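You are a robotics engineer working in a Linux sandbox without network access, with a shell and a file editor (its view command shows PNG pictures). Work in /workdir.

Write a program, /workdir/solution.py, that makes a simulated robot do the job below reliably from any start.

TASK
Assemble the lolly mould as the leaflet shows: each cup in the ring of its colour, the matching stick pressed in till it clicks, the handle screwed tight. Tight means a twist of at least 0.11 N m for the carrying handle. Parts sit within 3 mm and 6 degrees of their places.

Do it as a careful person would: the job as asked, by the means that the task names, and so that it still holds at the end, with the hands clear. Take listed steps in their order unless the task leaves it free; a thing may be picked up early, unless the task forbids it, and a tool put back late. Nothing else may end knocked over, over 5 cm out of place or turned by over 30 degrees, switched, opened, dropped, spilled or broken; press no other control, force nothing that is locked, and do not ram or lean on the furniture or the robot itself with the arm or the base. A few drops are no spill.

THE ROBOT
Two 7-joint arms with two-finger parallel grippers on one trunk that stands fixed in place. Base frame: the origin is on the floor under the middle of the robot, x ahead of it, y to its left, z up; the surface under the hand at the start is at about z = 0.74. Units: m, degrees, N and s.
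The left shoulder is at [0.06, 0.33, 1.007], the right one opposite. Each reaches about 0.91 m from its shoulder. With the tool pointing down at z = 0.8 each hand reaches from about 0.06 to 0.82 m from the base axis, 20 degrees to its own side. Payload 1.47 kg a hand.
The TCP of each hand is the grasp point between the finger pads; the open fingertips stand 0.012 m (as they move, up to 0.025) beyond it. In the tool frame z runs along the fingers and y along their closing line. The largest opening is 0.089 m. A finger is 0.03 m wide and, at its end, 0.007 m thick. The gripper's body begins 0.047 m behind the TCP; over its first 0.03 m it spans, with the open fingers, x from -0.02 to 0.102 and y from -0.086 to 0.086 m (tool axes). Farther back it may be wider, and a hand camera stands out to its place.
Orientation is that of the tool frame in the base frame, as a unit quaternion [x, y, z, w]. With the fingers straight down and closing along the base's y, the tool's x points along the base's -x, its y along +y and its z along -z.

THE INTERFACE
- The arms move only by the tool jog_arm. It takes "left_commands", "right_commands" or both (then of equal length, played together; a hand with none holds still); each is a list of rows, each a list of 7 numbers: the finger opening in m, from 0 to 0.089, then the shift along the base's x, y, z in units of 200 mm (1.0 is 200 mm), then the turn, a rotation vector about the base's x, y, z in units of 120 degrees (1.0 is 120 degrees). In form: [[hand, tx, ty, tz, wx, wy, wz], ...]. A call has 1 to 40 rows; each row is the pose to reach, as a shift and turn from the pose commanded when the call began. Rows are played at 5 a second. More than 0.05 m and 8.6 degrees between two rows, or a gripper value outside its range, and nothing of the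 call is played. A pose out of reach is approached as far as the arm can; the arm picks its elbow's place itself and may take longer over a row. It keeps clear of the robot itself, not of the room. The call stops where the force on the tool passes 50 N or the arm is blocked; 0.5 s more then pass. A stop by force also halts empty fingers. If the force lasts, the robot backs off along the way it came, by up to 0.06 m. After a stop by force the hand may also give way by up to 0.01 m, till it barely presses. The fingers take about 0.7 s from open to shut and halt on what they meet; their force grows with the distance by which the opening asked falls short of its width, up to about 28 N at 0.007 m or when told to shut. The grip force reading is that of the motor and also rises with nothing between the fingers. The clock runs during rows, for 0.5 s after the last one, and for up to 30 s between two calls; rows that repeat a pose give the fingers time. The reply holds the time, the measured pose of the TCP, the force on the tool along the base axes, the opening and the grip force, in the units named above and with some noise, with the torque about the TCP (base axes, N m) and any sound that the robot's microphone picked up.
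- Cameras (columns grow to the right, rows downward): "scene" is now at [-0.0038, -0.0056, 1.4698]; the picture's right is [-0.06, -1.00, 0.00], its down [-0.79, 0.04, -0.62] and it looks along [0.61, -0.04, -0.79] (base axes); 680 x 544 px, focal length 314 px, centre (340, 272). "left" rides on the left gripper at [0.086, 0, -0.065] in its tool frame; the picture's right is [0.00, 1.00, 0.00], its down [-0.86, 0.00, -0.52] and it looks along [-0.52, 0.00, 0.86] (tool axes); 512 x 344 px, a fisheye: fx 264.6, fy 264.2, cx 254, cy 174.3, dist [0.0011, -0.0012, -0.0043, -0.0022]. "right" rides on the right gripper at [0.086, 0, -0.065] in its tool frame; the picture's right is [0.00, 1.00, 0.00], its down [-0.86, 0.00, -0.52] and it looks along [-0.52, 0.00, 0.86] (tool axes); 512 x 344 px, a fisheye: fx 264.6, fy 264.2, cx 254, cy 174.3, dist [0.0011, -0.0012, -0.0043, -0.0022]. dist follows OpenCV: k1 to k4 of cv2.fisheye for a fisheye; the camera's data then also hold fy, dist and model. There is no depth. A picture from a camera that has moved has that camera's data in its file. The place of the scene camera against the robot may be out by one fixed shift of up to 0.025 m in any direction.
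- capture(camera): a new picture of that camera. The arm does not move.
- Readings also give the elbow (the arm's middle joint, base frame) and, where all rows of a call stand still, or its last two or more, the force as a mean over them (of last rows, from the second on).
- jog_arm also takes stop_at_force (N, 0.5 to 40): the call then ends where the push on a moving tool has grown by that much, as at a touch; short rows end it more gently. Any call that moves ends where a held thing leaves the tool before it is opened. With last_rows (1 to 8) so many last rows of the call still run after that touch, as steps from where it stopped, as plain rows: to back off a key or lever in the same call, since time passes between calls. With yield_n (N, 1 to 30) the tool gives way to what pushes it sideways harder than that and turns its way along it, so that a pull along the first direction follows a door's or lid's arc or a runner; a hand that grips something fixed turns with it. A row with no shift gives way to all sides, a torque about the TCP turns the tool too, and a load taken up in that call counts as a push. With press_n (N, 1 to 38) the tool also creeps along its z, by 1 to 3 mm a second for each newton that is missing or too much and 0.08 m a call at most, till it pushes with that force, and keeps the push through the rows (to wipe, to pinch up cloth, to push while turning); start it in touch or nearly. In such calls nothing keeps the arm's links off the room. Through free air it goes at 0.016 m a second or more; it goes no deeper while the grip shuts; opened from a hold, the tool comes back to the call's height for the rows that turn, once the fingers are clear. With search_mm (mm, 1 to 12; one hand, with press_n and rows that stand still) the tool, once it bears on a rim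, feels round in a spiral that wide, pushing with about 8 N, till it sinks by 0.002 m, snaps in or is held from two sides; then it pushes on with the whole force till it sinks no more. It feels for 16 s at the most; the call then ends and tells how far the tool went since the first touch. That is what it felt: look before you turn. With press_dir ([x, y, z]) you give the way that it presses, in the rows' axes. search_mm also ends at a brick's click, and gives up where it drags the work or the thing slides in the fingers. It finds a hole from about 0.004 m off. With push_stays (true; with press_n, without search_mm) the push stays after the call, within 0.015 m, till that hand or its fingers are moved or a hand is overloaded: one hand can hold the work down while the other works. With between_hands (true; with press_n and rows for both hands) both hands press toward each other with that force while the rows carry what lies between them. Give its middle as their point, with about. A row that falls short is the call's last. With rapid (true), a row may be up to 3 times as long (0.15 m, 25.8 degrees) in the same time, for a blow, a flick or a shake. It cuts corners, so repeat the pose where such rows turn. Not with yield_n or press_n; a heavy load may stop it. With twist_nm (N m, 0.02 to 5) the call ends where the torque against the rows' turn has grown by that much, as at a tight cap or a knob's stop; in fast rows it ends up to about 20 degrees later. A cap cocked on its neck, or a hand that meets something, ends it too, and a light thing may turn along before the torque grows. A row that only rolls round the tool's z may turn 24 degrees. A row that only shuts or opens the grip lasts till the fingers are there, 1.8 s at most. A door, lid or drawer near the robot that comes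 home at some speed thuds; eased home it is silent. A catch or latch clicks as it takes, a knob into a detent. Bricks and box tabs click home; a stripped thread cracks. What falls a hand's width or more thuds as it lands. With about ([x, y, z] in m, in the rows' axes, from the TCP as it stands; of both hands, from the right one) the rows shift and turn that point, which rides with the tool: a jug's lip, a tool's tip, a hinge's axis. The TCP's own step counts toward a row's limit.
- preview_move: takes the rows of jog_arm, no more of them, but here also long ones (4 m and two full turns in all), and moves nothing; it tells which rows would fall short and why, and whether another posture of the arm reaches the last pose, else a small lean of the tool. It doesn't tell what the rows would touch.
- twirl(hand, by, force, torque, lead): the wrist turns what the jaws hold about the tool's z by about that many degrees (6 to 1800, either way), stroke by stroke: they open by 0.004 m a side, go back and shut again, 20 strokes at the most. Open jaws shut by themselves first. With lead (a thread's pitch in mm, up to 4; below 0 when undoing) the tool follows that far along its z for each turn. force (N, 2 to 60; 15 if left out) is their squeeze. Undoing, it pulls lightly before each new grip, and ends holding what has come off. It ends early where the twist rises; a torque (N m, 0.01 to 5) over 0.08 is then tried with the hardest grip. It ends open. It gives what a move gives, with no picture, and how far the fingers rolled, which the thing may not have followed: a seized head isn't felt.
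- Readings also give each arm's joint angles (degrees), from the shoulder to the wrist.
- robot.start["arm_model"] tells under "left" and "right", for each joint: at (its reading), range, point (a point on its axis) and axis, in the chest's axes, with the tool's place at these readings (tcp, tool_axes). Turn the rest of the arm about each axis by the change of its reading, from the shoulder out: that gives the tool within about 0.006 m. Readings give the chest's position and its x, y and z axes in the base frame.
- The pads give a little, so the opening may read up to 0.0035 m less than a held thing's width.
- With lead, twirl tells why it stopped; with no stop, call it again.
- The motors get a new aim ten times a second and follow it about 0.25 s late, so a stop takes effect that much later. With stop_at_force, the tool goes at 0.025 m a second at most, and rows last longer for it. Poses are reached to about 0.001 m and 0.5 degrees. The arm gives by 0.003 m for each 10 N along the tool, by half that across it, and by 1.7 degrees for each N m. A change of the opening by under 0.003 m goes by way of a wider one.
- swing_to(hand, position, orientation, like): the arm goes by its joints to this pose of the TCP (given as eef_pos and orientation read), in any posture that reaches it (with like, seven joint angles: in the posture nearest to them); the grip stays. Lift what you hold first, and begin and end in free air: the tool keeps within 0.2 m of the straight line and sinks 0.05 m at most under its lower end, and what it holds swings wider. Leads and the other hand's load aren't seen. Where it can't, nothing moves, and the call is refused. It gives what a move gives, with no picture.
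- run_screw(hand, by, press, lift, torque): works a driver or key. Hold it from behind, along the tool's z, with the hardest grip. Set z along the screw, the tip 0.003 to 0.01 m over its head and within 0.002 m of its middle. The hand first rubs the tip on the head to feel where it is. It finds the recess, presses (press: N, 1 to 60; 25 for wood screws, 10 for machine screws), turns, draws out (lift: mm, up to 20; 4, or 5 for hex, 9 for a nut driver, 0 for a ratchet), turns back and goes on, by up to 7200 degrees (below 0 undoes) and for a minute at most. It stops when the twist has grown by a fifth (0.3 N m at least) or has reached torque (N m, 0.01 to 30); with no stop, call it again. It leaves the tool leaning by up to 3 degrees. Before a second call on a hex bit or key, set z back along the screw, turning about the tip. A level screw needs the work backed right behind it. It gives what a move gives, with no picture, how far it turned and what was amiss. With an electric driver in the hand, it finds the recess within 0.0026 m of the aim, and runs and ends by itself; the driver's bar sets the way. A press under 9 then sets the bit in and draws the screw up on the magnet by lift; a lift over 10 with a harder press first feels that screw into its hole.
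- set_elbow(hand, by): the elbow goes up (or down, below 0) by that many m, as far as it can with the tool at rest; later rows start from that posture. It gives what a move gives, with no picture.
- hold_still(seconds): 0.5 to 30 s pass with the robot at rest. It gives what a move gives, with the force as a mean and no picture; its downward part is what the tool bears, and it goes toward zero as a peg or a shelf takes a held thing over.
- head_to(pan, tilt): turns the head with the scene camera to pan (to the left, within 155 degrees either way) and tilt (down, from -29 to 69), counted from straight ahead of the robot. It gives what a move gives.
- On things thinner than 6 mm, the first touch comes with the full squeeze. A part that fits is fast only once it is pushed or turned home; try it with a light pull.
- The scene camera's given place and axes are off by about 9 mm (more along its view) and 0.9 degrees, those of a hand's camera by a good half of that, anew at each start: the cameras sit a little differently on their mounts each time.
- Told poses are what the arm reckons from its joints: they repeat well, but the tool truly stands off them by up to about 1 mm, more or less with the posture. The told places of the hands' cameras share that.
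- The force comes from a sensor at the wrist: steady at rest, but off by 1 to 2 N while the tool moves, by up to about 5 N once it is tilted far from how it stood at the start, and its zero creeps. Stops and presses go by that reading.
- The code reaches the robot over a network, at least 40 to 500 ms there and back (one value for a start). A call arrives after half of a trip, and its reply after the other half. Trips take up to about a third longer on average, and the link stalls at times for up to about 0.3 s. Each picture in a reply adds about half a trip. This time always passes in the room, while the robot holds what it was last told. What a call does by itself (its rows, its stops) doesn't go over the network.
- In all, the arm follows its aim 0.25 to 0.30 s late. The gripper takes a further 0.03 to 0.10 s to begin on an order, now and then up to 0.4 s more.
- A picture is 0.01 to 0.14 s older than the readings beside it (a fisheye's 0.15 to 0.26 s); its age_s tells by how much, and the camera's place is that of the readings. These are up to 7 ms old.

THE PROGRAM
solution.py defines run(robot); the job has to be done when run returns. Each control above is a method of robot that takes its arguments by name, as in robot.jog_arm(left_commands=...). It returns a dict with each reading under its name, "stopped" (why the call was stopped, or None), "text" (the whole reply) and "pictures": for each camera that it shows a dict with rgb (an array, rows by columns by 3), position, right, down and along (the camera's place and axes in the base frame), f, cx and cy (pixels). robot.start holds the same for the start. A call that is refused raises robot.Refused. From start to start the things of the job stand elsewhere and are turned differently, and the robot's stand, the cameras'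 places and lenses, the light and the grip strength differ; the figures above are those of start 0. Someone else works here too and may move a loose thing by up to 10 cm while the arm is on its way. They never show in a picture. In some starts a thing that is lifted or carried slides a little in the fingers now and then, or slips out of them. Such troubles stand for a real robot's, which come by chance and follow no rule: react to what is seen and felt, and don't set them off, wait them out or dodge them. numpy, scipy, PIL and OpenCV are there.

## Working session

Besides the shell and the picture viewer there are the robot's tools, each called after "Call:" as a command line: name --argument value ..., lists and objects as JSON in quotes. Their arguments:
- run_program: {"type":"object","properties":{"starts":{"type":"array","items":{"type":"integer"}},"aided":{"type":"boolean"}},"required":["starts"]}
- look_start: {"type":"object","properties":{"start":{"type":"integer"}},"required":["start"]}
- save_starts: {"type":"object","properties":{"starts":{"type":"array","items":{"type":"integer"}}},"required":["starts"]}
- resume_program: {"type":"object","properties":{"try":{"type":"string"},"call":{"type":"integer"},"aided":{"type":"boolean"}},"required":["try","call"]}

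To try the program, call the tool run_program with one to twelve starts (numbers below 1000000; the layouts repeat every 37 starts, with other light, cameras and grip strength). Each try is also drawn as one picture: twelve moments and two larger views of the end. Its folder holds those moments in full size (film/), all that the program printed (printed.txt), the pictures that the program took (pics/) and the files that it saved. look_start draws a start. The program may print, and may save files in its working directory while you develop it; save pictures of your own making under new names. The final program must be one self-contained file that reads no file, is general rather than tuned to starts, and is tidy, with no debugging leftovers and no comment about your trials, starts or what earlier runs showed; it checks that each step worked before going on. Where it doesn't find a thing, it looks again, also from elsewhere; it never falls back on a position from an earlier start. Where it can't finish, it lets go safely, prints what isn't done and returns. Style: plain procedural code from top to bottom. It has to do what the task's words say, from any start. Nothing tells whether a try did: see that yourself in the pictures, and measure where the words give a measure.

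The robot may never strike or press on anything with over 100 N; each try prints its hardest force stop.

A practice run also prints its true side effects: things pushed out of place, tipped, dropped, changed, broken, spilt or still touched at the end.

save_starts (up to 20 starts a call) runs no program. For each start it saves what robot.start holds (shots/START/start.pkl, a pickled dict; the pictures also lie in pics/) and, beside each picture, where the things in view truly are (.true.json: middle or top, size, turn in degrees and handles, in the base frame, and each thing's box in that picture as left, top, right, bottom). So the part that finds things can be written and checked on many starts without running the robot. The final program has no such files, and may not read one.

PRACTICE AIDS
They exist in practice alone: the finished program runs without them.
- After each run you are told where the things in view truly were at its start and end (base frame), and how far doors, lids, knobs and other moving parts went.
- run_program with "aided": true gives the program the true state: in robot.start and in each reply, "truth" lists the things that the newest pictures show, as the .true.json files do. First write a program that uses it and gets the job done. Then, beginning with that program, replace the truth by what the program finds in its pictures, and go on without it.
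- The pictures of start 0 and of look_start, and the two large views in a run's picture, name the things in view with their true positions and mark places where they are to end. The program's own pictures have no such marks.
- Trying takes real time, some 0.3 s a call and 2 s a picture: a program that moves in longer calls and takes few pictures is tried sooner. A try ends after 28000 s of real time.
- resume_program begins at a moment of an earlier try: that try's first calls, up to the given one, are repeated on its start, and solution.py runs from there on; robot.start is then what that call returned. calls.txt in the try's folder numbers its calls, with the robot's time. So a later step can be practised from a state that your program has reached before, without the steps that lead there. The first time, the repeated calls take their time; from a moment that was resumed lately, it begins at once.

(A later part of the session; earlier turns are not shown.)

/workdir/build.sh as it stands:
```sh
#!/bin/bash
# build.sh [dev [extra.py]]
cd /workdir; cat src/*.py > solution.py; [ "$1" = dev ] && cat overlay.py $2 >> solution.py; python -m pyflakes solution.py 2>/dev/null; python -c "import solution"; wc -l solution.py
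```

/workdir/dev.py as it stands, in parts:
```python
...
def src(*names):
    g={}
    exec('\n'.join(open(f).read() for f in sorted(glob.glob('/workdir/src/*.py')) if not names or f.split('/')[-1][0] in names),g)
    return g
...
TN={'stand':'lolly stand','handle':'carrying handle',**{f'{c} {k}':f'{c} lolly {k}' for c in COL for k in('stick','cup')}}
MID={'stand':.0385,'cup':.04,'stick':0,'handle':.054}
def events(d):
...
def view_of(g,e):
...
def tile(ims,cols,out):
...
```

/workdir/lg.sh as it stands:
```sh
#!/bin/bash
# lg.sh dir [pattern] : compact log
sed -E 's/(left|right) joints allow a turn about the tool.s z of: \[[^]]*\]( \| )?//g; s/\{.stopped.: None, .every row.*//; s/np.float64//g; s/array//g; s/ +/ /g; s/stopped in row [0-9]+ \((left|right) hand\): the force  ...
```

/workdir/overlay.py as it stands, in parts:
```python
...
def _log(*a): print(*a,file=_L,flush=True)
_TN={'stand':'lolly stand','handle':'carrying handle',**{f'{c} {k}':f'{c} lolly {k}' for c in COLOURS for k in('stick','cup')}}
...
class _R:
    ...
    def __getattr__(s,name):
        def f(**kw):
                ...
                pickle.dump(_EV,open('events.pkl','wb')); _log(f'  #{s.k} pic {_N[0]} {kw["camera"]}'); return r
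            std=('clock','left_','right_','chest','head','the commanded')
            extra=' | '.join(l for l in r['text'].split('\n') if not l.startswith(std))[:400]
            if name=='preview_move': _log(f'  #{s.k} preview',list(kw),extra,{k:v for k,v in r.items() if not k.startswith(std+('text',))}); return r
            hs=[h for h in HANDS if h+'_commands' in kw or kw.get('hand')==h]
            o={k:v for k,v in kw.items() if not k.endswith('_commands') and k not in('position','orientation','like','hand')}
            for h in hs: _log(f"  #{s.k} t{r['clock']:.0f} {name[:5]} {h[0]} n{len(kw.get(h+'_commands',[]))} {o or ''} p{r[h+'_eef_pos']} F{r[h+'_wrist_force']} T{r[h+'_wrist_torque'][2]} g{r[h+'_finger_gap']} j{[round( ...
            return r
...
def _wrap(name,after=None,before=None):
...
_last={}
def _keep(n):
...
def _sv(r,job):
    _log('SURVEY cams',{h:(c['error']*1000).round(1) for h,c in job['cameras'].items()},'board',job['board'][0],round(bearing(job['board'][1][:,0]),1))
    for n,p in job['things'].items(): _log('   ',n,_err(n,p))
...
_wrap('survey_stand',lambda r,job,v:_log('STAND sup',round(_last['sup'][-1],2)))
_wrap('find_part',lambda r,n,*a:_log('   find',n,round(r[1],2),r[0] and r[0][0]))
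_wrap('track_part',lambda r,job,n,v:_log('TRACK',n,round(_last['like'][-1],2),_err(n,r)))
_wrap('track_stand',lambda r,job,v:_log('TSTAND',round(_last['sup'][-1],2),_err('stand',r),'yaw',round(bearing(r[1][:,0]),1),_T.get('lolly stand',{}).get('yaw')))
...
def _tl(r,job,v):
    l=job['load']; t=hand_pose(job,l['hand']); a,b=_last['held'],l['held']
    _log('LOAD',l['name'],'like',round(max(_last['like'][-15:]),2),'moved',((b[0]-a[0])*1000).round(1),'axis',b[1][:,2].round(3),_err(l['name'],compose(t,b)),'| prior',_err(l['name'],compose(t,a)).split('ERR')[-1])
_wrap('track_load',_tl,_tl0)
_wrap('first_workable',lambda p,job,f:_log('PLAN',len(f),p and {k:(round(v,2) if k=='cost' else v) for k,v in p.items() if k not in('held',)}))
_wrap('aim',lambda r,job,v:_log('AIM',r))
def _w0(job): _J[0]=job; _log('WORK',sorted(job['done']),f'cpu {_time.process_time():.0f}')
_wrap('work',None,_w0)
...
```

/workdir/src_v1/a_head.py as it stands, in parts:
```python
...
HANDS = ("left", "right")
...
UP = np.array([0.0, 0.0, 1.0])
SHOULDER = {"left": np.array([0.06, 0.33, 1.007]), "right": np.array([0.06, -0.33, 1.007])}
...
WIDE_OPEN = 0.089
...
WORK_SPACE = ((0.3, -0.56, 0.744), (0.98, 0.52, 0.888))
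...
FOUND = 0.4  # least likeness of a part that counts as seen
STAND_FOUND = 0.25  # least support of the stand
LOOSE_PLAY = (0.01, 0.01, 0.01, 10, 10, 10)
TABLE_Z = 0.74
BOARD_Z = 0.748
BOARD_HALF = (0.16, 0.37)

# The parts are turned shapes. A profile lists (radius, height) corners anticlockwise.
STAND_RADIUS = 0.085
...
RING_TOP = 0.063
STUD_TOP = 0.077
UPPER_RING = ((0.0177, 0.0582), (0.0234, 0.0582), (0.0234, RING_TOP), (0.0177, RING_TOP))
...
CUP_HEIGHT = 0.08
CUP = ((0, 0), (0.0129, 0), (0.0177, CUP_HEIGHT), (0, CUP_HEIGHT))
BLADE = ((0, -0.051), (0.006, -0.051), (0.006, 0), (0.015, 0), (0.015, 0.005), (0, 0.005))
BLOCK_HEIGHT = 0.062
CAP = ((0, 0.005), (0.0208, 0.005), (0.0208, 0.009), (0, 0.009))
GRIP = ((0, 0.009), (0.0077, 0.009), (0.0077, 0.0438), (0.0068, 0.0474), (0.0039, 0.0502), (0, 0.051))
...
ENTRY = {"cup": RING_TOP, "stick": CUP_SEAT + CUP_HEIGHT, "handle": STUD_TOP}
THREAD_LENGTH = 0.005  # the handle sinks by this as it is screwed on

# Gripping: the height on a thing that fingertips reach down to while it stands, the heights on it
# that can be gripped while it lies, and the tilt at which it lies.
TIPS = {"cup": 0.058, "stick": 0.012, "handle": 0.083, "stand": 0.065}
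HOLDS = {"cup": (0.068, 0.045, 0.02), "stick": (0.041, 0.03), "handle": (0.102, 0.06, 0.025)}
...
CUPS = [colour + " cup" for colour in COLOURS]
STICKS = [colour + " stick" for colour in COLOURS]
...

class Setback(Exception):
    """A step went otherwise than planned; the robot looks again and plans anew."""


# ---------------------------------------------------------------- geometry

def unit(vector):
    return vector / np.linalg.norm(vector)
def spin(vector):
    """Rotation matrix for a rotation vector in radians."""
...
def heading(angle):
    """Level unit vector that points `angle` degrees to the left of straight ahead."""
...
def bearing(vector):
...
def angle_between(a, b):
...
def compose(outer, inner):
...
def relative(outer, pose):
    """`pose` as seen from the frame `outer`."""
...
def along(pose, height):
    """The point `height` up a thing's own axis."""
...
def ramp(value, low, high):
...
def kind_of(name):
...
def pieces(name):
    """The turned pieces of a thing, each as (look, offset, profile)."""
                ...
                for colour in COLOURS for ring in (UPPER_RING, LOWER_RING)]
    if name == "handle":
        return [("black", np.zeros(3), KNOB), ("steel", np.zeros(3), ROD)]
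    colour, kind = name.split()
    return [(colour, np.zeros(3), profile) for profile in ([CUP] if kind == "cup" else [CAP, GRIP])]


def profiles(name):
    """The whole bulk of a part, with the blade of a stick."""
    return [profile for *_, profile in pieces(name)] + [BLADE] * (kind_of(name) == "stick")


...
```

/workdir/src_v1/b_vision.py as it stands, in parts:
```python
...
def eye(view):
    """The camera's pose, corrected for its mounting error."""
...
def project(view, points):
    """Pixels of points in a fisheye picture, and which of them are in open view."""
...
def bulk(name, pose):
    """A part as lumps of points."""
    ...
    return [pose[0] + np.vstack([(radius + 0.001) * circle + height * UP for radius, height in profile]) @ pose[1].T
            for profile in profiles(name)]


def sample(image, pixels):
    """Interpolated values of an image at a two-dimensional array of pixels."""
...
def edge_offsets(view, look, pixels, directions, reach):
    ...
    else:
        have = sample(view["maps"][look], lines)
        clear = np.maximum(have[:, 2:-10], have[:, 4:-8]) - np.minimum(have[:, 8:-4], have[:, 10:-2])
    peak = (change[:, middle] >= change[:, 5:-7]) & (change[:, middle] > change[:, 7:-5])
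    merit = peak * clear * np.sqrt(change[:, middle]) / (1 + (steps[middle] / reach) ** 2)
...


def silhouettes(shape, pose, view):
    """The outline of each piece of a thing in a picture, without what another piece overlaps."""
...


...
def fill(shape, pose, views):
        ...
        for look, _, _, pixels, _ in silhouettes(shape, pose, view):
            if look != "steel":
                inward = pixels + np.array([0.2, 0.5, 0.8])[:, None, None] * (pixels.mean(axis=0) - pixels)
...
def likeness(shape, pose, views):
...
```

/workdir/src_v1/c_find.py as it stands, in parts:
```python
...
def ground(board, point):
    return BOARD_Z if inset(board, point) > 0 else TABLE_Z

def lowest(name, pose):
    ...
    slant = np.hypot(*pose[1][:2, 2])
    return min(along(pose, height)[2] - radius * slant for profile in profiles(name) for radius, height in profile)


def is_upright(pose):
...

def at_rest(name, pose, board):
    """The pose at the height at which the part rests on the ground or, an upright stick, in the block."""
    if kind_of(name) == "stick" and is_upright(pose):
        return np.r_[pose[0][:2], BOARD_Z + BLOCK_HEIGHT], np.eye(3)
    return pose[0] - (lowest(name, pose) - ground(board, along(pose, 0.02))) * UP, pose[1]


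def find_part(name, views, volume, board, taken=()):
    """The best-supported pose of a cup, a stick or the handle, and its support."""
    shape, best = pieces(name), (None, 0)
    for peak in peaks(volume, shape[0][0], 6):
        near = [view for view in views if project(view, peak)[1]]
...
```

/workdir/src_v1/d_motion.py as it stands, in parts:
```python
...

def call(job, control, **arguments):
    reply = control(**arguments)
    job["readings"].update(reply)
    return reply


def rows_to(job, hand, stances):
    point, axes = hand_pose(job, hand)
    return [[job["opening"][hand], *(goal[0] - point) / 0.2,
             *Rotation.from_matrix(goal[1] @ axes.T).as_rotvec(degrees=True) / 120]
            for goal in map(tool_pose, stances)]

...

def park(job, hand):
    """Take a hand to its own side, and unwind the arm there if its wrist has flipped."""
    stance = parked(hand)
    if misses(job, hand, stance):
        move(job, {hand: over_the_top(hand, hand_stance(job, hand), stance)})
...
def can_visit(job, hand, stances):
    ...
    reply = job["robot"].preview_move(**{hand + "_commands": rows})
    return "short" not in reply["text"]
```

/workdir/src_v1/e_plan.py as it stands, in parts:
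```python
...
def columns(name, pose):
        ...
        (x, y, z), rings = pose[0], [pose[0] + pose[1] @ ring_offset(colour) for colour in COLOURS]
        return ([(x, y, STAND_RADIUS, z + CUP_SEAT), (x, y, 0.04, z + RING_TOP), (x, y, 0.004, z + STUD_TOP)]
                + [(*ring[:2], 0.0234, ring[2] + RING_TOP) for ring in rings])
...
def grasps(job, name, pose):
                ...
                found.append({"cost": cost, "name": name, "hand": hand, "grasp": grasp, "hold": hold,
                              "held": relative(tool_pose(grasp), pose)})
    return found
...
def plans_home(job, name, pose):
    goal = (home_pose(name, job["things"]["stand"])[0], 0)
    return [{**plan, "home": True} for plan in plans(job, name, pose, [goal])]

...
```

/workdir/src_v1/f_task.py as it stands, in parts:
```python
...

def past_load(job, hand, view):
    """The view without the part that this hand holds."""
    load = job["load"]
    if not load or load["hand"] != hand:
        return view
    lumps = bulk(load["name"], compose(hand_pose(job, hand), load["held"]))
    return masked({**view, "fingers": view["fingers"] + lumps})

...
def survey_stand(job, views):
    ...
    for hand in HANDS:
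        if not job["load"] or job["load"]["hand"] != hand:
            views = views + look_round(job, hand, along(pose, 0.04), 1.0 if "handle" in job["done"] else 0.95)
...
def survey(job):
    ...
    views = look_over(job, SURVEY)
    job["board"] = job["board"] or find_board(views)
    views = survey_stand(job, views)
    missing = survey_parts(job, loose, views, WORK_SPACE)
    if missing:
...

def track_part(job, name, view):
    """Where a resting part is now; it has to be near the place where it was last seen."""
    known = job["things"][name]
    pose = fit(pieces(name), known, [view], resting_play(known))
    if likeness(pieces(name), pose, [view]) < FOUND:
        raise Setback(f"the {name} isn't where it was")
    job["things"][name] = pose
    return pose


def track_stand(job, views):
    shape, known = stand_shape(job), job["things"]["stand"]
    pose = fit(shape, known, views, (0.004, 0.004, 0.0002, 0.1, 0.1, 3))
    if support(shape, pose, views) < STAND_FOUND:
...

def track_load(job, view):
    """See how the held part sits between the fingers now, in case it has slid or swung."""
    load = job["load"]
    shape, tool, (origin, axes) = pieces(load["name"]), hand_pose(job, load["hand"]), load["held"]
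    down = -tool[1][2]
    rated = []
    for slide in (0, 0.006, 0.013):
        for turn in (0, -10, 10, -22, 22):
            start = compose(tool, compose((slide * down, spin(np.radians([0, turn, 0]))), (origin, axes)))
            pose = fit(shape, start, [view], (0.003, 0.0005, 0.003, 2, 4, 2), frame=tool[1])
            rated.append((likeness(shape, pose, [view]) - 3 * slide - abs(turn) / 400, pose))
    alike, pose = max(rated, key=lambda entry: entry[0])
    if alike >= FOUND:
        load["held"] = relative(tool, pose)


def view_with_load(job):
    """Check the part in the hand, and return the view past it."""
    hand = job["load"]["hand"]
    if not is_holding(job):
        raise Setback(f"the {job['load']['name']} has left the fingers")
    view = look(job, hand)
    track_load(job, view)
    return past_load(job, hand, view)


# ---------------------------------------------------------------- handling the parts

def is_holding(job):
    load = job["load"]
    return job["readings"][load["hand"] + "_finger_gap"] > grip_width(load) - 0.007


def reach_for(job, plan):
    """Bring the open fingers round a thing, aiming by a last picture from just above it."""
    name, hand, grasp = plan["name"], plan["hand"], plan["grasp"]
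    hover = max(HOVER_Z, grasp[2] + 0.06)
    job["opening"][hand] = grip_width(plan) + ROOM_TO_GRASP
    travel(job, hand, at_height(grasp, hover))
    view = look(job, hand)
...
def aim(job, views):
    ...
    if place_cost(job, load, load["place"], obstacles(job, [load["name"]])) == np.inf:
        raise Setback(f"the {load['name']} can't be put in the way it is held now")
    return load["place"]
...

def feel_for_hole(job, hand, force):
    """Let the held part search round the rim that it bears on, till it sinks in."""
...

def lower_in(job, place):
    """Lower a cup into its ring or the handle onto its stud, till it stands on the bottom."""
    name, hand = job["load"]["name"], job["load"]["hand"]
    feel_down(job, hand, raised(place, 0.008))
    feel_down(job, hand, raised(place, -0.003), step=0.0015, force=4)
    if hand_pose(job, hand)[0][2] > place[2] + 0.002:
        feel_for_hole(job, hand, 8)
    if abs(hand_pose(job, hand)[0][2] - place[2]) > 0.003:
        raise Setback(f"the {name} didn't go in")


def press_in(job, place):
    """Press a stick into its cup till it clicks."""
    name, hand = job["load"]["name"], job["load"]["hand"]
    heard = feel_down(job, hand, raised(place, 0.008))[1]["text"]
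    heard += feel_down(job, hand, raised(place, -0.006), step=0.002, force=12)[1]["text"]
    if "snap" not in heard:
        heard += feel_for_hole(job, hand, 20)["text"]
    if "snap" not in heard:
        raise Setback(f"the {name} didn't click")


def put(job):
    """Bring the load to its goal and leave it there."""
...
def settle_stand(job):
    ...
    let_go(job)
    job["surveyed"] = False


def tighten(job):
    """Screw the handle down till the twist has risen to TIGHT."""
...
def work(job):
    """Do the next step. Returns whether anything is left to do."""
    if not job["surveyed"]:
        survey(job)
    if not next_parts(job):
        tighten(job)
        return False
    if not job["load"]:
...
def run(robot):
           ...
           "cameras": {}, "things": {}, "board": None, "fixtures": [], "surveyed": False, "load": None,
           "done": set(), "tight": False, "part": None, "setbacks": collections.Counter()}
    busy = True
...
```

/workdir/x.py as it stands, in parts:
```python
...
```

```bash
cd /workdir; cat > ed.py <<'E'
def sub(f,a,b,n=1):
    f='/workdir/src/'+[x for x in ('a_head.py','b_vision.py','c_find.py','d_motion.py','e_plan.py','f_task.py') if x[0]==f][0] if len(f)==1 else f
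    s=open(f).read(); assert s.count(a)>=1,(f,a); assert n==0 or s.count(a)==1,('many',a); open(f,'w').write(s.replace(a,b))
def func(f,name,new):
    import re
    f='/workdir/src/'+[x for x in ('a_head.py','b_vision.py','c_find.py','d_motion.py','e_plan.py','f_task.py') if x[0]==f][0]
    s=open(f).read(); m=re.search(r'^def '+name+r'\(.*?(?=^\S(?<![)\]])|\Z)',s[:],re.S|re.M); 
    i=s.index('def '+name+'('); assert i==0 or s[i-1]=='\n'
    m=re.compile(r'\n\n\n(?=\S)|\n*\Z').search(s,i)
    open(f,'w').write(s[:i]+new.strip('\n')+s[m.start():] if new.strip() else s[:i]+s[m.end():])
E
python - <<'E'
import sys; sys.path.insert(0,'/workdir')
from ed import *
sub('a','BLADE = ((0, -0.051), (0.006, -0.051), (0.006, 0), (0.015, 0), (0.015, 0.005), (0, 0.005))\n','MOUTH_RADIUS = 0.0162\nBLADE = ((0, -0.051), (0.0026, -0.05), (0.0026, 0), (0, 0))\n')
sub('a','STUD_TOP = 0.077','HUB_TOP = 0.068\nSTUD_TOP = 0.077')
sub('a','"stand": 0.065}','"stand": 0.07}')
sub('a','THREAD_LENGTH = 0.005  # the handle sinks by this as it is screwed on\n','')
sub('e','''(x, y, 0.04, z + RING_TOP), (x, y, 0.004, z + STUD_TOP)]''','''(x, y, 0.04, z + RING_TOP), (x, y, 0.012, z + HUB_TOP)]''')
func('b','silhouettes','''
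def mouth(viewpoint, spacing):
    """The near half of a cup's inner rim and its outward normals, in the cup's frame."""
    outward = np.array([heading(turn) for turn in np.arange(0, 360, np.degrees(spacing / MOUTH_RADIUS))])
    rim = MOUTH_RADIUS * outward + CUP_HEIGHT * UP
    near = ((viewpoint - rim) * outward).sum(axis=1) > 0
    return rim[near], outward[near]


def silhouettes(shape, pose, view):
    """The edges of each piece of a thing in a picture, without those that another piece overlaps.

    Each entry holds the look, points, normals, pixels and the pixels' shift per metre along the normals.
    """
    origin, axes = pose
    viewpoint = axes.T @ (eye(view)[0] - origin)
    spacing = 2.5 * np.linalg.norm(viewpoint - 0.05 * UP) / view["focal"][0]
    found, covers = [], {}
    for piece, (look, offset, profile) in enumerate(shape):
        edges = {look: outline(profile, viewpoint - offset, spacing)}
        if profile is CUP and unit(viewpoint - offset - CUP_HEIGHT * UP)[2] > 0.3:
            edges["mouth"] = mouth(viewpoint - offset, spacing)
        for edge, (points, normals) in edges.items():
            points, normals = origin + (points + offset) @ axes.T, normals @ axes.T
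            pixels, seen = project(view, points)
            if profile is CUP and axes[2, 2] > 0.9:
                seen &= points[:, 2] > BOARD_Z + 0.022  # the foot of a standing cup mirrors the ground
            if edge == look and profile[0][0] == 0 and len(shape) > 1:
                covers[piece] = ConvexHull(pixels, qhull_options="QJ").equations
            shift = (project(view, points + 1e-4 * normals)[0] - pixels) / 1e-4
            found.append((piece, seen, edge, points, normals, pixels, shift))
    for piece, seen, *_, pixels, _ in found:
        for sides in (covers[other] for other in covers if other != piece):
            seen &= (pixels @ sides[:, :2].T + sides[:, 2]).max(axis=1) > 1.5
    return [(edge, *(column[seen] for column in columns)) for _, seen, edge, *columns in found if seen.any()]
'''.replace('for piece, seen, *_, pixels, _ in found:','for piece, seen, _, _, _, pixels, _ in found:'))
sub('b','''    else:
        have = sample(view["maps"][look], lines)
''','''    elif look == "mouth":  # the inside of a cup is darker than its rim
        light = np.log(sample(view["rgb"], lines).sum(axis=2) + 0.05)
        clear = ramp(light[:, 9:-3] - light[:, 3:-9], 0.05, 0.4)
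    else:
        have = sample(view["maps"][look], lines)
''')
sub('b','if look != "steel":','if look in view["maps"]:')
E
cat > g2.py <<'E'
from dev import *
import sys
G=src(); globals().update(G)
def prior_of(E,i):
    e=E[i]; j=i
    while E[j-1]['load'] and E[j-1]['load']['name']==e['load']['name']: j-=1
    return E[j]['load']['held']
def loads(ds):
    for d in ds:
        E=events(d)
        for i,e in enumerate(E):
            if e['load'] and e['load']['hand']==e['hand'] and e['load']['name']!='stand' and e['gap']>.005: yield d,e,prior_of(E,i)
if __name__=='__main__':
  for d,e,held in loads(sys.argv[1:]):
    n=e['load']['name']; v=view_of(G,e); t=e['tool']; sh=pieces(n)
    if 'stick' in n: sh=sh+[(sh[0][0],np.zeros(3),BLADE)]
    p0=compose(t,held); T=e['T'][TN[n]]
    tight=fit(sh,p0,[v],(.0007,.0005,.0007,1,.7,1),frame=t[1],reaches=(5,4,3))
    p=fit(sh,p0,[v],(.003,.0005,.003,1.5,5,1.5),frame=t[1],reaches=(8,6,4,3,3))
    er=lambda p:(t[1].T@(along(p,MID[kind_of(n)])-T['centre'])*1000).round(1)
    ang=lambda p:round(np.degrees(np.arctan2(*(t[1].T@p[1][:,2])[[0,2]]*[1,-1])),1)
    print(d[-2:],e['n'],n,f'a0 {ang(p0)}',er(p0),f'| tight {support(sh,tight,[v],2):.2f} {ang(tight)-ang(p0):.1f}',er(tight),f'| free {support(sh,p,[v],2):.2f} {ang(p)-ang(p0):.1f}',er(p))
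E
python g2.py runs/010_start{0,9,12}
```

```text
t0 16 blue cup a0 0.0 [-0.9  0.7  0.2] | tight 0.77 -0.4 [-1.9  1.3 -0.4] | free 0.78 -0.4 [-2.   1.3 -0.4]
t0 17 blue cup a0 0.0 [-1.3  0.8  0.8] | tight 0.78 -0.4 [-2.3  1.6  0.8] | free 0.76 -1.1 [-3.6  1.5  1.7]
t0 19 red cup a0 12.2 [-0.3  0.7  0.8] | tight 0.59 -0.7 [-1.3  1.4  0.3] | free 0.58 -2.2 [-0.7  1.2  0.3]
t0 20 red cup a0 12.2 [-0.1  1.1  0.9] | tight 0.66 -0.6 [-1.2  1.8  0.5] | free 0.67 -1.2 [-2.   1.8  1.1]
t0 22 orange cup a0 24.4 [-0.5  0.1  0. ] | tight 0.47 -0.3 [-0.9  0.5  0.5] | free 0.47 -2.2 [-0.5  0.3  1.4]
t0 23 orange cup a0 24.4 [-0.3  0.3  0.1] | tight 0.44 -0.1 [-0.3  0.5  0.6] | free 0.53 2.9 [-4.8  0.6  1.9]
t0 25 orange cup a0 24.4 [ 0.5 -0.   4.3] | tight 0.30 -0.5 [-0.2  0.1  3.8] | free 0.55 2.9 [-1.3 -0.   1. ]
t0 27 orange cup a0 24.4 [0.3 0.5 4.5] | tight 0.32 -0.4 [-0.4  0.6  3.9] | free 0.61 2.6 [-1.1  0.8  0.9]
t0 29 orange cup a0 24.4 [ 0.9 -0.2  4.2] | tight 0.29 -0.4 [0.3 0.  3.8] | free 0.61 4.7 [-2.5  0.1  1. ]
t0 31 orange cup a0 24.4 [ 0.2 -0.3  4.9] | tight 0.27 -0.5 [-0.6 -0.1  4.4] | free 0.47 1.6 [-0.2  0.   1.2]
t9 16 green cup a0 0.6 [-0.5  0.9  1.5] | tight 0.68 -0.3 [-1.2  1.5  1.1] | free 0.70 -0.2 [-1.5  1.5  1.2]
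t9 17 green cup a0 0.6 [-0.3  0.9  2. ] | tight 0.68 -0.7 [-1.2  1.1  1.8] | free 0.67 -0.8 [-1.   1.   1.7]
t9 19 blue cup a0 0.1 [1.5 0.6 0.6] | tight 0.70 -0.3 [0.6 1.  0.6] | free 0.75 -0.7 [-0.8  0.8  1.5]
t9 20 blue cup a0 0.1 [1.7 0.5 1. ] | tight 0.74 -0.4 [0.8 0.8 0.8] | free 0.79 -1.0 [0.2 0.9 1.1]
t9 22 yellow cup a0 0.0 [-1.3  0.5  0.5] | tight 0.73 -0.1 [-1.6  1.   0.6] | free 0.72 -0.1 [-2.3  1.   1. ]
t9 23 yellow cup a0 0.0 [-0.9  0.2  0.6] | tight 0.74 -0.3 [-1.   0.   1.1] | free 0.81 -2.0 [-1.3  0.2  1.7]
t9 25 orange cup a0 12.0 [-0.2  0.6  0.8] | tight 0.42 -0.6 [-0.9  1.1  0.8] | free 0.38 -2.5 [ 1.8  0.8 -0.1]
t9 26 orange cup a0 12.0 [0.  0.6 0.9] | tight 0.62 -0.5 [-0.9  0.7  0.7] | free 0.63 -0.7 [-1.5  0.6  1.2]
t9 28 red cup a0 24.1 [-1.2 -0.   0.8] | tight 0.52 -0.3 [-1.7  0.   0.7] | free 0.51 -2.8 [-0.   0.   0.8]
t9 29 red cup a0 24.1 [-1.6  0.6  0.8] | tight 0.59 -0.6 [-2.1  0.6  0.7] | free 0.60 -1.2 [-2.7  0.6  1.2]
t9 31 purple cup a0 -47.3 [-0.5  0.3  0. ] | tight 0.89 0.4 [-1.1  0.8  1.3] | free 0.89 2.6 [-1.2  0.8  1.4]
t9 32 purple cup a0 -47.3 [0.3 0.1 0.3] | tight 0.46 0.1 [0.4 0.6 0.7] | free 0.54 0.9 [-1.   0.5  1.5]
t9 34 purple cup a0 0.2 [-0.4  0.1  0.2] | tight 0.65 -0.5 [-1.1  1.   0.4] | free 0.65 -0.7 [-1.4  1.   0.7]
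t9 35 purple cup a0 0.2 [-0.2  0.8  0.1] | tight 0.66 -0.5 [-0.8  1.3  0.5] | free 0.66 -1.4 [-0.8  1.3  0.7]
t9 37 green stick a0 -0.2 [-0.2  0.2  1.3] | tight 0.88 0.5 [-1.3  0.7  0.8] | free 0.89 0.5 [-1.3  0.7  0.7]
t9 38 green stick a0 -0.2 [-0.9  0.   0.9] | tight 0.73 0.2 [-1.4  0.2  0.7] | free 0.74 0.1 [-1.5  0.2  0.6]
t9 40 yellow stick a0 0.2 [0.  0.  0.6] | tight 0.81 0.4 [-0.5  0.4  0.7] | free 0.83 0.5 [-1.1  0.3  1.5]
t9 41 yellow stick a0 0.2 [-1.   0.3  1.1] | tight 0.62 0.1 [-1.2  0.6  0.8] | free 0.63 -0.2 [-1.   0.6  0.6]
t9 43 blue stick a0 11.6 [-0.8  0.3  0.4] | tight 0.76 0.1 [-0.8  0.8 -0.1] | free 0.75 0.3 [-0.5  0.8 -0.5]
t9 44 blue stick a0 11.6 [-1.1 -0.1 -0.2] | tight 0.33 0.0 [-1.2  0.4 -0.5] | free 0.33 -0.4 [-0.7  0.8 -0.6]
t9 46 orange stick a0 12.0 [-1.  -0.4 -0.7] | tight 0.47 -0.2 [-0.5 -0.3 -0.4] | free 0.48 -0.2 [-0.5 -0.3 -0.5]
t9 47 orange stick a0 12.0 [-1.4 -0.3 -0.4] | tight 0.22 0.0 [-1.4 -0.5 -0.5] | free 0.26 -2.7 [-0.9 -0.7  0.3]
t9 49 purple stick a0 24.2 [-0.1  0.3 -0. ] | tight 0.32 0.0 [-0.3  0.4 -0.3] | free 0.32 -0.1 [-0.2  0.3 -0.3]
t9 50 purple stick a0 24.2 [-0.   0.   0.2] | tight 0.43 -0.3 [ 0.4 -0.   0.2] | free 0.45 -1.4 [1.1 0.  0.2]
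t9 52 red stick a0 23.8 [-0.1  0.4  0.5] | tight 0.21 0.0 [-0.4  0.5  0.1] | free 0.22 0.0 [-0.4  0.4  0.1]
t9 53 red stick a0 23.8 [-0.8  0.3 -0.1] | tight 0.31 0.0 [-0.8  0.4 -0.1] | free 0.33 -2.5 [1.4 0.3 0.3]
t9 55 handle a0 -44.7 [-0.1 -0.4  0.7] | tight 0.81 0.1 [-0.7  0.2  0.5] | free 0.81 0.4 [-1.   0.3  0.7]
t9 56 handle a0 -44.7 [-0.5  0.2  0.8] | tight 0.68 0.1 [-1.   0.7  0.7] | free 0.68 0.7 [-1.3  0.7  0.9]
12 16 blue cup a0 0.5 [0.2 0.7 0.5] | tight 0.69 -0.2 [-0.9  0.3  0.6] | free 0.72 -0.9 [-2.2  0.2  1.6]
12 17 blue cup a0 0.5 [-0.4  0.6  0.3] | tight 0.82 -0.3 [-1.1  0.2  0.5] | free 0.84 -1.0 [-2.2  0.3  1.4]
12 19 red cup a0 12.0 [-0.9  0.2  0.9] | tight 0.53 -0.5 [-1.3  0.5  1.4] | free 0.55 -2.3 [0.1 0.4 1.3]
12 20 red cup a0 12.0 [-0.2 -0.5  0.9] | tight 0.61 -0.4 [-0.5 -0.2  1.5] | free 0.63 -1.0 [-0.9 -0.1  2.1]
12 22 orange cup a0 10.8 [-0.3  0.7  2.8] | tight 0.40 -0.3 [-0.9  0.7  1.8] | free 0.38 -1.3 [1.3 0.6 0.5]
12 24 orange cup a0 10.8 [-0.7  0.8  3.5] | tight 0.39 -0.5 [-1.6  0.6  2.9] | free 0.43 0.2 [-1.5  0.7  1.4]
12 26 orange cup a0 10.8 [-0.7  0.9  3.1] | tight 0.65 -0.1 [-1.2  1.1  1.9] | free 0.66 0.4 [-1.2  1.   1.5]
12 28 orange cup a0 10.8 [-0.6  1.2  3. ] | tight 0.55 -0.3 [-1.2  1.4  2. ] | free 0.64 1.3 [-3.2  1.5  2.1]
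12 30 orange cup a0 10.8 [-0.7  0.7  3.3] | tight 0.33 -0.7 [-1.7  0.8  2.9] | free 0.35 1.4 [-4.9  1.   3.5]
12 34 orange cup a0 10.8 [-0.2  1.   3.7] | tight 0.50 -0.4 [-0.7  0.9  2.5] | free 0.51 -0.3 [0.2 1.  1.4]
12 35 orange cup a0 10.8 [-0.5  1.4  3. ] | tight 0.67 -0.4 [-1.1  0.9  1.8] | free 0.66 -0.3 [-0.6  1.   1. ]
12 37 green cup a0 23.9 [-0.9  0.5  1. ] | tight 0.65 -0.2 [-1.3  0.5  1.2] | free 0.74 1.4 [-3.9  0.5  2.1]
12 38 green cup a0 23.9 [-0.9  0.1  0.7] | tight 0.56 -0.3 [-1.1  0.3  1. ] | free 0.63 1.7 [-4.4  0.2  2.2]
12 40 purple cup a0 24.3 [-1.2 -0.2  0.7] | tight 0.74 -0.3 [-0.8 -0.1  1.2] | free 0.73 -2.3 [-0.3  0.1  1.9]
12 41 purple cup a0 24.3 [-0.5 -0.1  1. ] | tight 0.76 -0.4 [-0.3  0.2  1.6] | free 0.77 -1.0 [-1.   0.3  2.5]
12 43 orange cup a0 12.0 [-0.6  1.1 -0.5] | tight 0.49 -0.2 [-0.8  1.1  0.3] | free 0.55 0.4 [-3.5  1.1  2.4]
12 44 orange cup a0 12.0 [-0.7  1.2 -0.1] | tight 0.33 0.1 [-0.7  1.2 -0. ] | free 0.38 -2.9 [0.2 1.1 2.5]
```

```bash
cd /workdir; python - <<'E'
import sys; sys.path.insert(0,'/workdir')
from ed import *
sub('a','''    colour, kind = name.split()
    return [(colour, np.zeros(3), profile) for profile in ([CUP] if kind == "cup" else [CAP, GRIP])]
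''','''    colour, kind = name.split()
    return [(colour, np.zeros(3), profile) for profile in ([CUP] if kind == "cup" else [CAP, GRIP])]


def bare_pieces(name):
    """The same for a part that stands in nothing, so that a stick shows its blade."""
    return pieces(name) + [(name.split()[0], np.zeros(3), BLADE)] * (kind_of(name) == "stick")
''')
func('a','profiles','')
sub('b','for profile in profiles(name)]','for *_, profile in bare_pieces(name)]')
sub('c','''    return min(along(pose, height)[2] - radius * slant for profile in profiles(name) for radius, height in profile)
''','''    return min(along(pose, height)[2] - radius * slant
               for *_, profile in bare_pieces(name) for radius, height in profile)
''')
func('c','at_rest','''
def at_rest(name, pose, board):
    """The nearest pose in which a part rests on the ground or, an upright stick, in the block."""
    if is_upright(pose):
        pose = (along(pose, 0.05) - 0.05 * UP, np.eye(3))
        if kind_of(name) == "stick":
            return np.r_[pose[0][:2], BOARD_Z + BLOCK_HEIGHT], pose[1]
    foot, middle = lowest(name, pose), along(pose, 0.02)
    levels = (TABLE_Z, BOARD_Z) if abs(inset(board, middle)) < 0.02 else (ground(board, middle),)
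    return pose[0] + min((level - foot for level in levels), key=abs) * UP, pose[1]
''')
func('c','find_part','''
def settle(name, pose, views, board):
    """A part's pose near a rough one, resting if the pictures allow that, and its likeness."""
    shape = pieces(name)
    loose = fit(shape, pose, views, LOOSE_PLAY)
    resting = fit(shape, at_rest(name, pose, board), views, resting_play(pose))
    return max((resting, likeness(shape, resting, views)), (loose, 0.8 * likeness(shape, loose, views)),
               key=lambda entry: entry[1])


def nearest_views(views, point):
    near = [view for view in views if project(view, point)[1]]
    return sorted(near, key=lambda view: np.linalg.norm(eye(view)[0] - point))[:5]


def find_part(name, views, volume, board, taken=()):
    """The best-supported pose of a cup, a stick or the handle, and its likeness."""
    found = []
    for peak in peaks(volume, pieces(name)[0][0], 6):
        near = nearest_views(views, peak)
        if len(near) > 1 and all(np.linalg.norm(peak - point) > 0.03 for point in taken):
            poses = handle_poses(near, peak) if name == "handle" else lump_poses(name, volume, peak)
            found += [(*settle(name, pose, near, board), near) for pose in poses]
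    if not found:
        return None, 0
    pose, _, near = max(found, key=lambda entry: entry[1])
    return settle(name, fit(pieces(name), pose, near, LOOSE_PLAY), near, board)
''')
func('d','call','''
def call(job, control, **arguments):
    """Use one of the robot's controls, keep its readings and see that the load is still held."""
    reply = control(**arguments)
    job["readings"].update(reply)
    load = job["load"]
    if load and reply[load["hand"] + "_finger_gap"] < 0.4 * grip_width(load):
        job["load"] = None
        raise Setback(f"the {load['name']} slipped out of the fingers")
    return reply
''')
sub('d','''    return "short" not in reply["text"]''','''    return "every row is in reach" in reply''')
sub('a','''class Setback(Exception):
    """A step went otherwise than planned; the robot looks again and plans anew."""
''','''class Setback(Exception):
    """A step went otherwise than planned; the robot surveys the table again and plans anew."""


class Misfit(Setback):
    """The part in the hand didn't go in; nothing else has changed."""
''')
sub('f','''        park(job, hand)
    for x, y, lean in stations:''','''        park(job, hand)
        if not holds(job, hand):
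            job["opening"][hand] = WIDE_OPEN
    for x, y, lean in stations:''')
sub('f','''def past_load(job, hand, view):
    """The view without the part that this hand holds."""
    load = job["load"]
    if not load or load["hand"] != hand:
        return view
    lumps = bulk(load["name"], compose(hand_pose(job, hand), load["held"]))
''','''def holds(job, hand):
    return bool(job["load"]) and job["load"]["hand"] == hand


def past_load(job, hand, view):
    """The view without the part that this hand holds."""
    if not holds(job, hand):
        return view
    lumps = bulk(job["load"]["name"], compose(hand_pose(job, hand), job["load"]["held"]))
''')
sub('f','if not job["load"] or job["load"]["hand"] != hand:','if not holds(job, hand):')
func('f','track_part','''
def track_part(job, name, view):
    """Where a resting part is now; it has to be near the place where it was last seen."""
    known = job["things"][name]
    play = resting_play(known)
    if name in job["done"]:
        known, play = home_pose(name, track_stand(job, [view])), (0.001, 0.001, 0.004, 0.3, 0.3, 10)
    pose = fit(pieces(name), known, [view], play)
    if likeness(pieces(name), pose, [view]) < STILL_THERE:
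        raise Setback(f"the {name} isn't where it was")
    job["things"][name] = pose
    return pose
''')
sub('a','STAND_FOUND =','STILL_THERE = 0.33  # the same for a part that is expected at that place\nSTAND_FOUND =')
func('f','track_load','''
def track_load(job, view):
    """See whether the held part has slid or swung between the fingers, and if so how it sits now."""
    load = job["load"]
    shape, tool = bare_pieces(load["name"]), hand_pose(job, load["hand"])
    known = compose(tool, load["held"])
    same = fit(shape, known, [view], (0.0007, 0.0005, 0.0007, 1, 0.7, 1), frame=tool[1], reaches=(5, 4, 3))
    best = support(shape, same, [view], slack=2) + 0.2
    for slide in (0, 0.006, 0.013):
        for turn in (0, -10, 10, -22, 22):
            swung = compose(tool, compose((np.zeros(3), spin(np.radians([0, turn, 0]))), relative(tool, known)))
            pose = fit(shape, (swung[0] - slide * UP, swung[1]), [view], (0.003, 0.0005, 0.003, 1.5, 5, 1.5),
                       frame=tool[1], reaches=(8, 6, 4, 3, 3))
            merit = support(shape, pose, [view], slack=2) - 3 * slide - abs(turn) / 400
            if merit > best:
                best, load["held"] = merit, relative(tool, pose)
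''')
func('f','view_with_load','''
def view_with_load(job):
    """Check the part in the hand, and return the view past it."""
    hand = job["load"]["hand"]
    view = look(job, hand)
    track_load(job, view)
    return past_load(job, hand, view)


def check_cups(job):
    """Look at the cups from three sides; one that isn't down in its ring has to be put in again."""
    stand = job["things"]["stand"]
    hand = min(HANDS, key=lambda hand: np.linalg.norm(SHOULDER[hand] - stand[0]))
    views = look_round(job, hand, along(stand, 0.08), 0.95)
    stand = track_stand(job, views)
    for name in [name for name in CUPS if name in job["done"]]:
        home = home_pose(name, stand)
        pose = fit(pieces(name), home, views, (0.002, 0.002, 0.004, 1.5, 1.5, 1), reaches=(5, 4, 3, 2, 2))
        if along(pose, CUP_HEIGHT)[2] > along(home, CUP_HEIGHT)[2] + 0.0028:
            job["done"].remove(name)
            job["things"][name] = pose
    job["cups checked"] = job["done"].issuperset(CUPS)
''')
func('f','is_holding','')
sub('f','''        raise Setback(f"the {load['name']} can't be put''','''        raise Misfit(f"the {load['name']} can't be put''')
func('f','feel_for_hole','')
func('f','lower_in','''
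def lower_in(job, place):
    """Lower a cup into its ring or the handle onto its stud; if it rests on the rim, feel round it."""
    name, hand = job["load"]["name"], job["load"]["hand"]
    feel_down(job, hand, raised(place, 0.008))
    for aside in [np.zeros(3)] + [0.0016 * heading(place[3] + turn) for turn in (0, 180, 90, 270, 45, 225, 135, 315)]:
        spot = np.r_[place[:3] + aside, place[3:]]
        if aside.any():
            move(job, {hand: [raised(hand_stance(job, hand), 0.003), raised(spot, short + 0.003)]}, rest=1)
        short = feel_down(job, hand, raised(spot, -0.004), step=0.0015, force=3)[0] - 0.004
        if abs(short) < 0.0022:
            return
        if not 0 < short < 0.0075:
            break
    raise Misfit(f"the {name} didn't go in")
''')
func('f','press_in','''
def press_in(job, place):
    """Press a stick into its cup till it clicks."""
    name, hand = job["load"]["name"], job["load"]["hand"]
    heard = feel_down(job, hand, raised(place, 0.008))[1]["text"]
    heard += feel_down(job, hand, raised(place, -0.006), step=0.002, force=12)[1]["text"]
    if "snap" not in heard and hand_pose(job, hand)[0][2] < place[2] + 0.012:
        heard += call(job, job["robot"].jog_arm, **{hand + "_commands": [[0] * 7] * 3},
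                      press_n=18, press_dir=[0, 0, -1], search_mm=3)["text"]
    if "snap" not in heard:
        raise Misfit(f"the {name} didn't click")
''')
sub('f','''    if not job["surveyed"]:
        survey(job)
''','''    if not job["surveyed"]:
        survey(job)
    if job["done"].issuperset(CUPS) and not job["cups checked"]:
        check_cups(job)
''')
sub('f','"tight": False,','"cups checked": False, "tight": False,')
sub('f','''            job["surveyed"] = False
            if job["load"] and not is_holding(job):
                job["load"] = None
''','''            job["surveyed"] = isinstance(setback, Misfit)
''')
sub('overlay.py',"round(max(_last['like'][-15:]),2)","round(_last['sup'][-16],2),round(max(_last['sup'][-15:]),2)")
sub('overlay.py',"g{r[h+'_finger_gap']} j","g{r[h+'_finger_gap']} e{r[h+'_elbow'][2]:.2f} j")
sub('overlay.py',"""extra,{k:v for k,v in r.items() if not k.startswith(std+('text',))}); return r""","extra); return r")
sub('overlay.py',"std=('clock',","std=('left joints','right joints','clock',")
sub('overlay.py',"def _w0(job)","""def _cc(r,job): _log('CUPCHECK',[(round(1000*(along(p,.08)[2]-job['things']['stand'][0][2]-.088),1)) for p in _last['fit'][-6:]],[_T.get(_TN[n],{}).get('centre',[0]*3)[2] for n in CUPS])
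_wrap('fit',_keep('fit')); _wrap('check_cups',_cc)
def _w0(job)""")
E
echo "MOST_SETBACKS=5" > x.py; ./build.sh dev x.py; cat > g3.py <<'E'
from dev import *
import sys,collections,time
G=src(); globals().update(G)
# replay first survey offline
for d in sys.argv[1:]:
    E=events(d); V=[view_of(G,e) for e in E[:14]]; job={'things':{'stand':E[14]['things']['stand']},'board':E[14]['board']}; t0=time.time()
    m=survey_parts(job,[*STICKS,*CUPS,'handle'],V,WORK_SPACE); T=E[13]['T']
    print(d,m,f'{time.time()-t0:.0f}s',*[f"{n[0]}{kind_of(n)[0]}{((along(p,MID[kind_of(n)])-T[TN[n]]['centre'])*1000).round().astype(int)}{'T%.0f'%angle_between(p[1][:,2],UP) if angle_between(p[1][:,2],UP)>.7 else ''}" for n,p in job['things'].items()])
E
(python g3.py runs/010_start{0,9} & python g3.py runs/010_start{2,12}; wait) 2>&1
```

```text
1567 solution.py
runs/010_start2 [] 32s ss[1 1 0] rs[1 1 0] os[1 1 0] ys[1 1 0] gs[1 1 0] bs[2 1 0] ps[1 1 0] rc[2 1 0] oc[1 1 0] yc[2 1 0] gc[1 1 0] bc[ 2  2 -9] pc[ 1  1 -1] hh[1 1 0]
runs/010_start12 [] 33s ss[-1  0  0] rs[-1  0  0] os[0 0 0] ys[-1  0  0] gs[0 0 0] bs[0 0 0] ps[0 0 0] rc[ 0 -1  0] oc[0 1 0] yc[-1  0  1]T89 gc[-1  0  0] bc[-1  0  0] pc[ 1 -1  0] hh[-1 -1  0]
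runs/010_start0 [] 33s ss[-1  0  0] rs[-1 -1  0] os[-1  0  0] ys[-1  0  0] gs[-1  0  0] bs[-1  0  0] ps[-1  0  0] rc[-1 -1 -1] oc[-2 -1  0] yc[-1  0  0] gc[-1 -1 -1] bc[-1 -1  0] pc[-1  0 -1] hh[-1 -1  0]
runs/010_start9 [] 34s ss[ 0 -1  0] rs[0 0 0] os[-1  0  0] ys[ 0 -1  0] gs[-1  0  0] bs[0 0 0] ps[-1  0  0] rc[-1  0 -1] oc[ 0 -1 -1] yc[-1  0  0] gc[ 0 -1 -1] bc[-1 -1  0] pc[-1  0 -1]T88 hh[ 0  0 -1]T85
```

```bash
cd /workdir; python - <<'E'
import sys; sys.path.insert(0,'/workdir')
from ed import *
sub('a','''    if name == "handle":
        return [("black"''','''    if name == "board":
        return [("white", np.zeros(3), BOARD)]
    if name == "handle":
        return [("black"''')
sub('a','BOARD_HALF = (0.16, 0.37)\n','BOARD_HALF = (0.16, 0.37)\nBOARD = ((0.16, 0.37), (-0.16, 0.37), (-0.16, -0.37), (0.16, -0.37))\n')
sub('b','''def mouth(''','''def board_outline(viewpoint):
    """Points on the silhouette of the board and their outward normals, in its own frame."""
    points, normals = [], []
    for corner, following in zip(BOARD, BOARD[1:] + BOARD[:1]):
        line = np.linspace((*corner, 0), (*following, 0), 60)[2:-2]
        outward = np.cross(unit(line[1] - line[0]), UP)
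        points.append(line + (TABLE_Z - BOARD_Z) * UP * ((viewpoint - line[0]) @ outward > 0))
        normals.append(np.tile(outward, (len(line), 1)))
    return np.vstack(points), np.vstack(normals)


def mouth(''')
sub('b','edges = {look: outline(profile, viewpoint - offset, spacing)}','edges = {look: board_outline(viewpoint) if profile is BOARD else outline(profile, viewpoint - offset, spacing)}')
sub('c','''    foot, middle = lowest(name, pose), along(pose, 0.02)
    levels = (TABLE_Z, BOARD_Z) if abs(inset(board, middle)) < 0.02 else (ground(board, middle),)
    return pose[0] + min((level - foot for level in levels), key=abs) * UP, pose[1]
''','''    return pose[0] + (ground(board, along(pose, 0.02)) - lowest(name, pose)) * UP, pose[1]
''')
sub('c','BOARD_Z if inset(board, point) > 0 else','BOARD_Z if inset(board, point) > -0.004 else')
sub('f','''    job["board"] = job["board"] or find_board(views)
    views = survey_stand(job, views)
''','''    job["board"] = find_board(views)
    views = survey_stand(job, views)
    job["board"] = fit(pieces("board"), job["board"], views, (0.01, 0.01, 0.0001, 0.01, 0.01, 2),
                       reaches=(12, 8, 6, 4, 3))
''')
sub('overlay.py',"round(bearing(job['board'][1][:,0]),1))","round(bearing(job['board'][1][:,0]),1),_T.get('white backdrop board',{}).get('centre'),_T.get('white backdrop board',{}).get('yaw'))")
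E
cat > g3.py <<'E'
from dev import *
import sys,collections,time
G=src(); globals().update(G)
for d in sys.argv[1:]:
    E=events(d); V=[view_of(G,e) for e in E[:14]]; T=E[13]['T']; b=E[14]['board']; t0=time.time()
    b2=fit(pieces("board"), b, V, (0.01, 0.01, 0.0001, 0.01, 0.01, 2),reaches=(12, 8, 6, 4, 3)); t=T['white backdrop board']
    print(d,b[0]-t['centre'],b2[0]-t['centre'],bearing(b2[1][:,0]),t['yaw'],t['size'],support(pieces('board'),b2,V),time.time()-t0)
E
python g3.py runs/010_start{0,9,2,12}
```

```text
runs/010_start0 [-0.004 -0.     0.004] [-0.0014  0.0001  0.004 ] 0.035969725438205986 -90.0 [0.74, 0.32, 0.008] 0.811410271724542 0.07454586029052734
runs/010_start9 [ 0.005 -0.001  0.004] [-0.0001 -0.0003  0.004 ] 0.2958829483195385 -90.0 [0.74, 0.32, 0.008] 0.8403992275357631 0.0738060474395752
runs/010_start2 [ 0.004 -0.004  0.004] [0.0013 0.0011 0.004 ] 0.005924827443378278 -90.0 [0.74, 0.32, 0.008] 0.6731601720627557 0.07633185386657715
runs/010_start12 [-0.     0.007  0.004] [-0.0006  0.0006  0.004 ] -1.7415971411573592 -92.0 [0.74, 0.32, 0.008] 0.8258023749300452 0.07603240013122559
```

```bash
cd /workdir; python - <<'E'
import sys; sys.path.insert(0,'/workdir')
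from ed import *
sub('e','''    return [{**plan, "home": True} for plan in plans(job, name, pose, [goal])]''','''    return [{**plan, "cost": plan["cost"] + 3.5 * plan["misfits"], "home": True}
            for plan in plans(job, name, pose, [goal])]''')
sub('e','''"held": relative(tool_pose(grasp), pose)})''','''"held": relative(tool_pose(grasp), pose), "misfits": 0})''')
sub('f','''            job["surveyed"] = isinstance(setback, Misfit)
''','''            job["surveyed"] = isinstance(setback, Misfit)
            if job["surveyed"]:
                job["load"]["misfits"] += 1
''')
E
./build.sh dev x.py; python p1.py 0 14
```

```text
1584 solution.py
0: 4s
14: [drag [-8. -3.]] 5s
```

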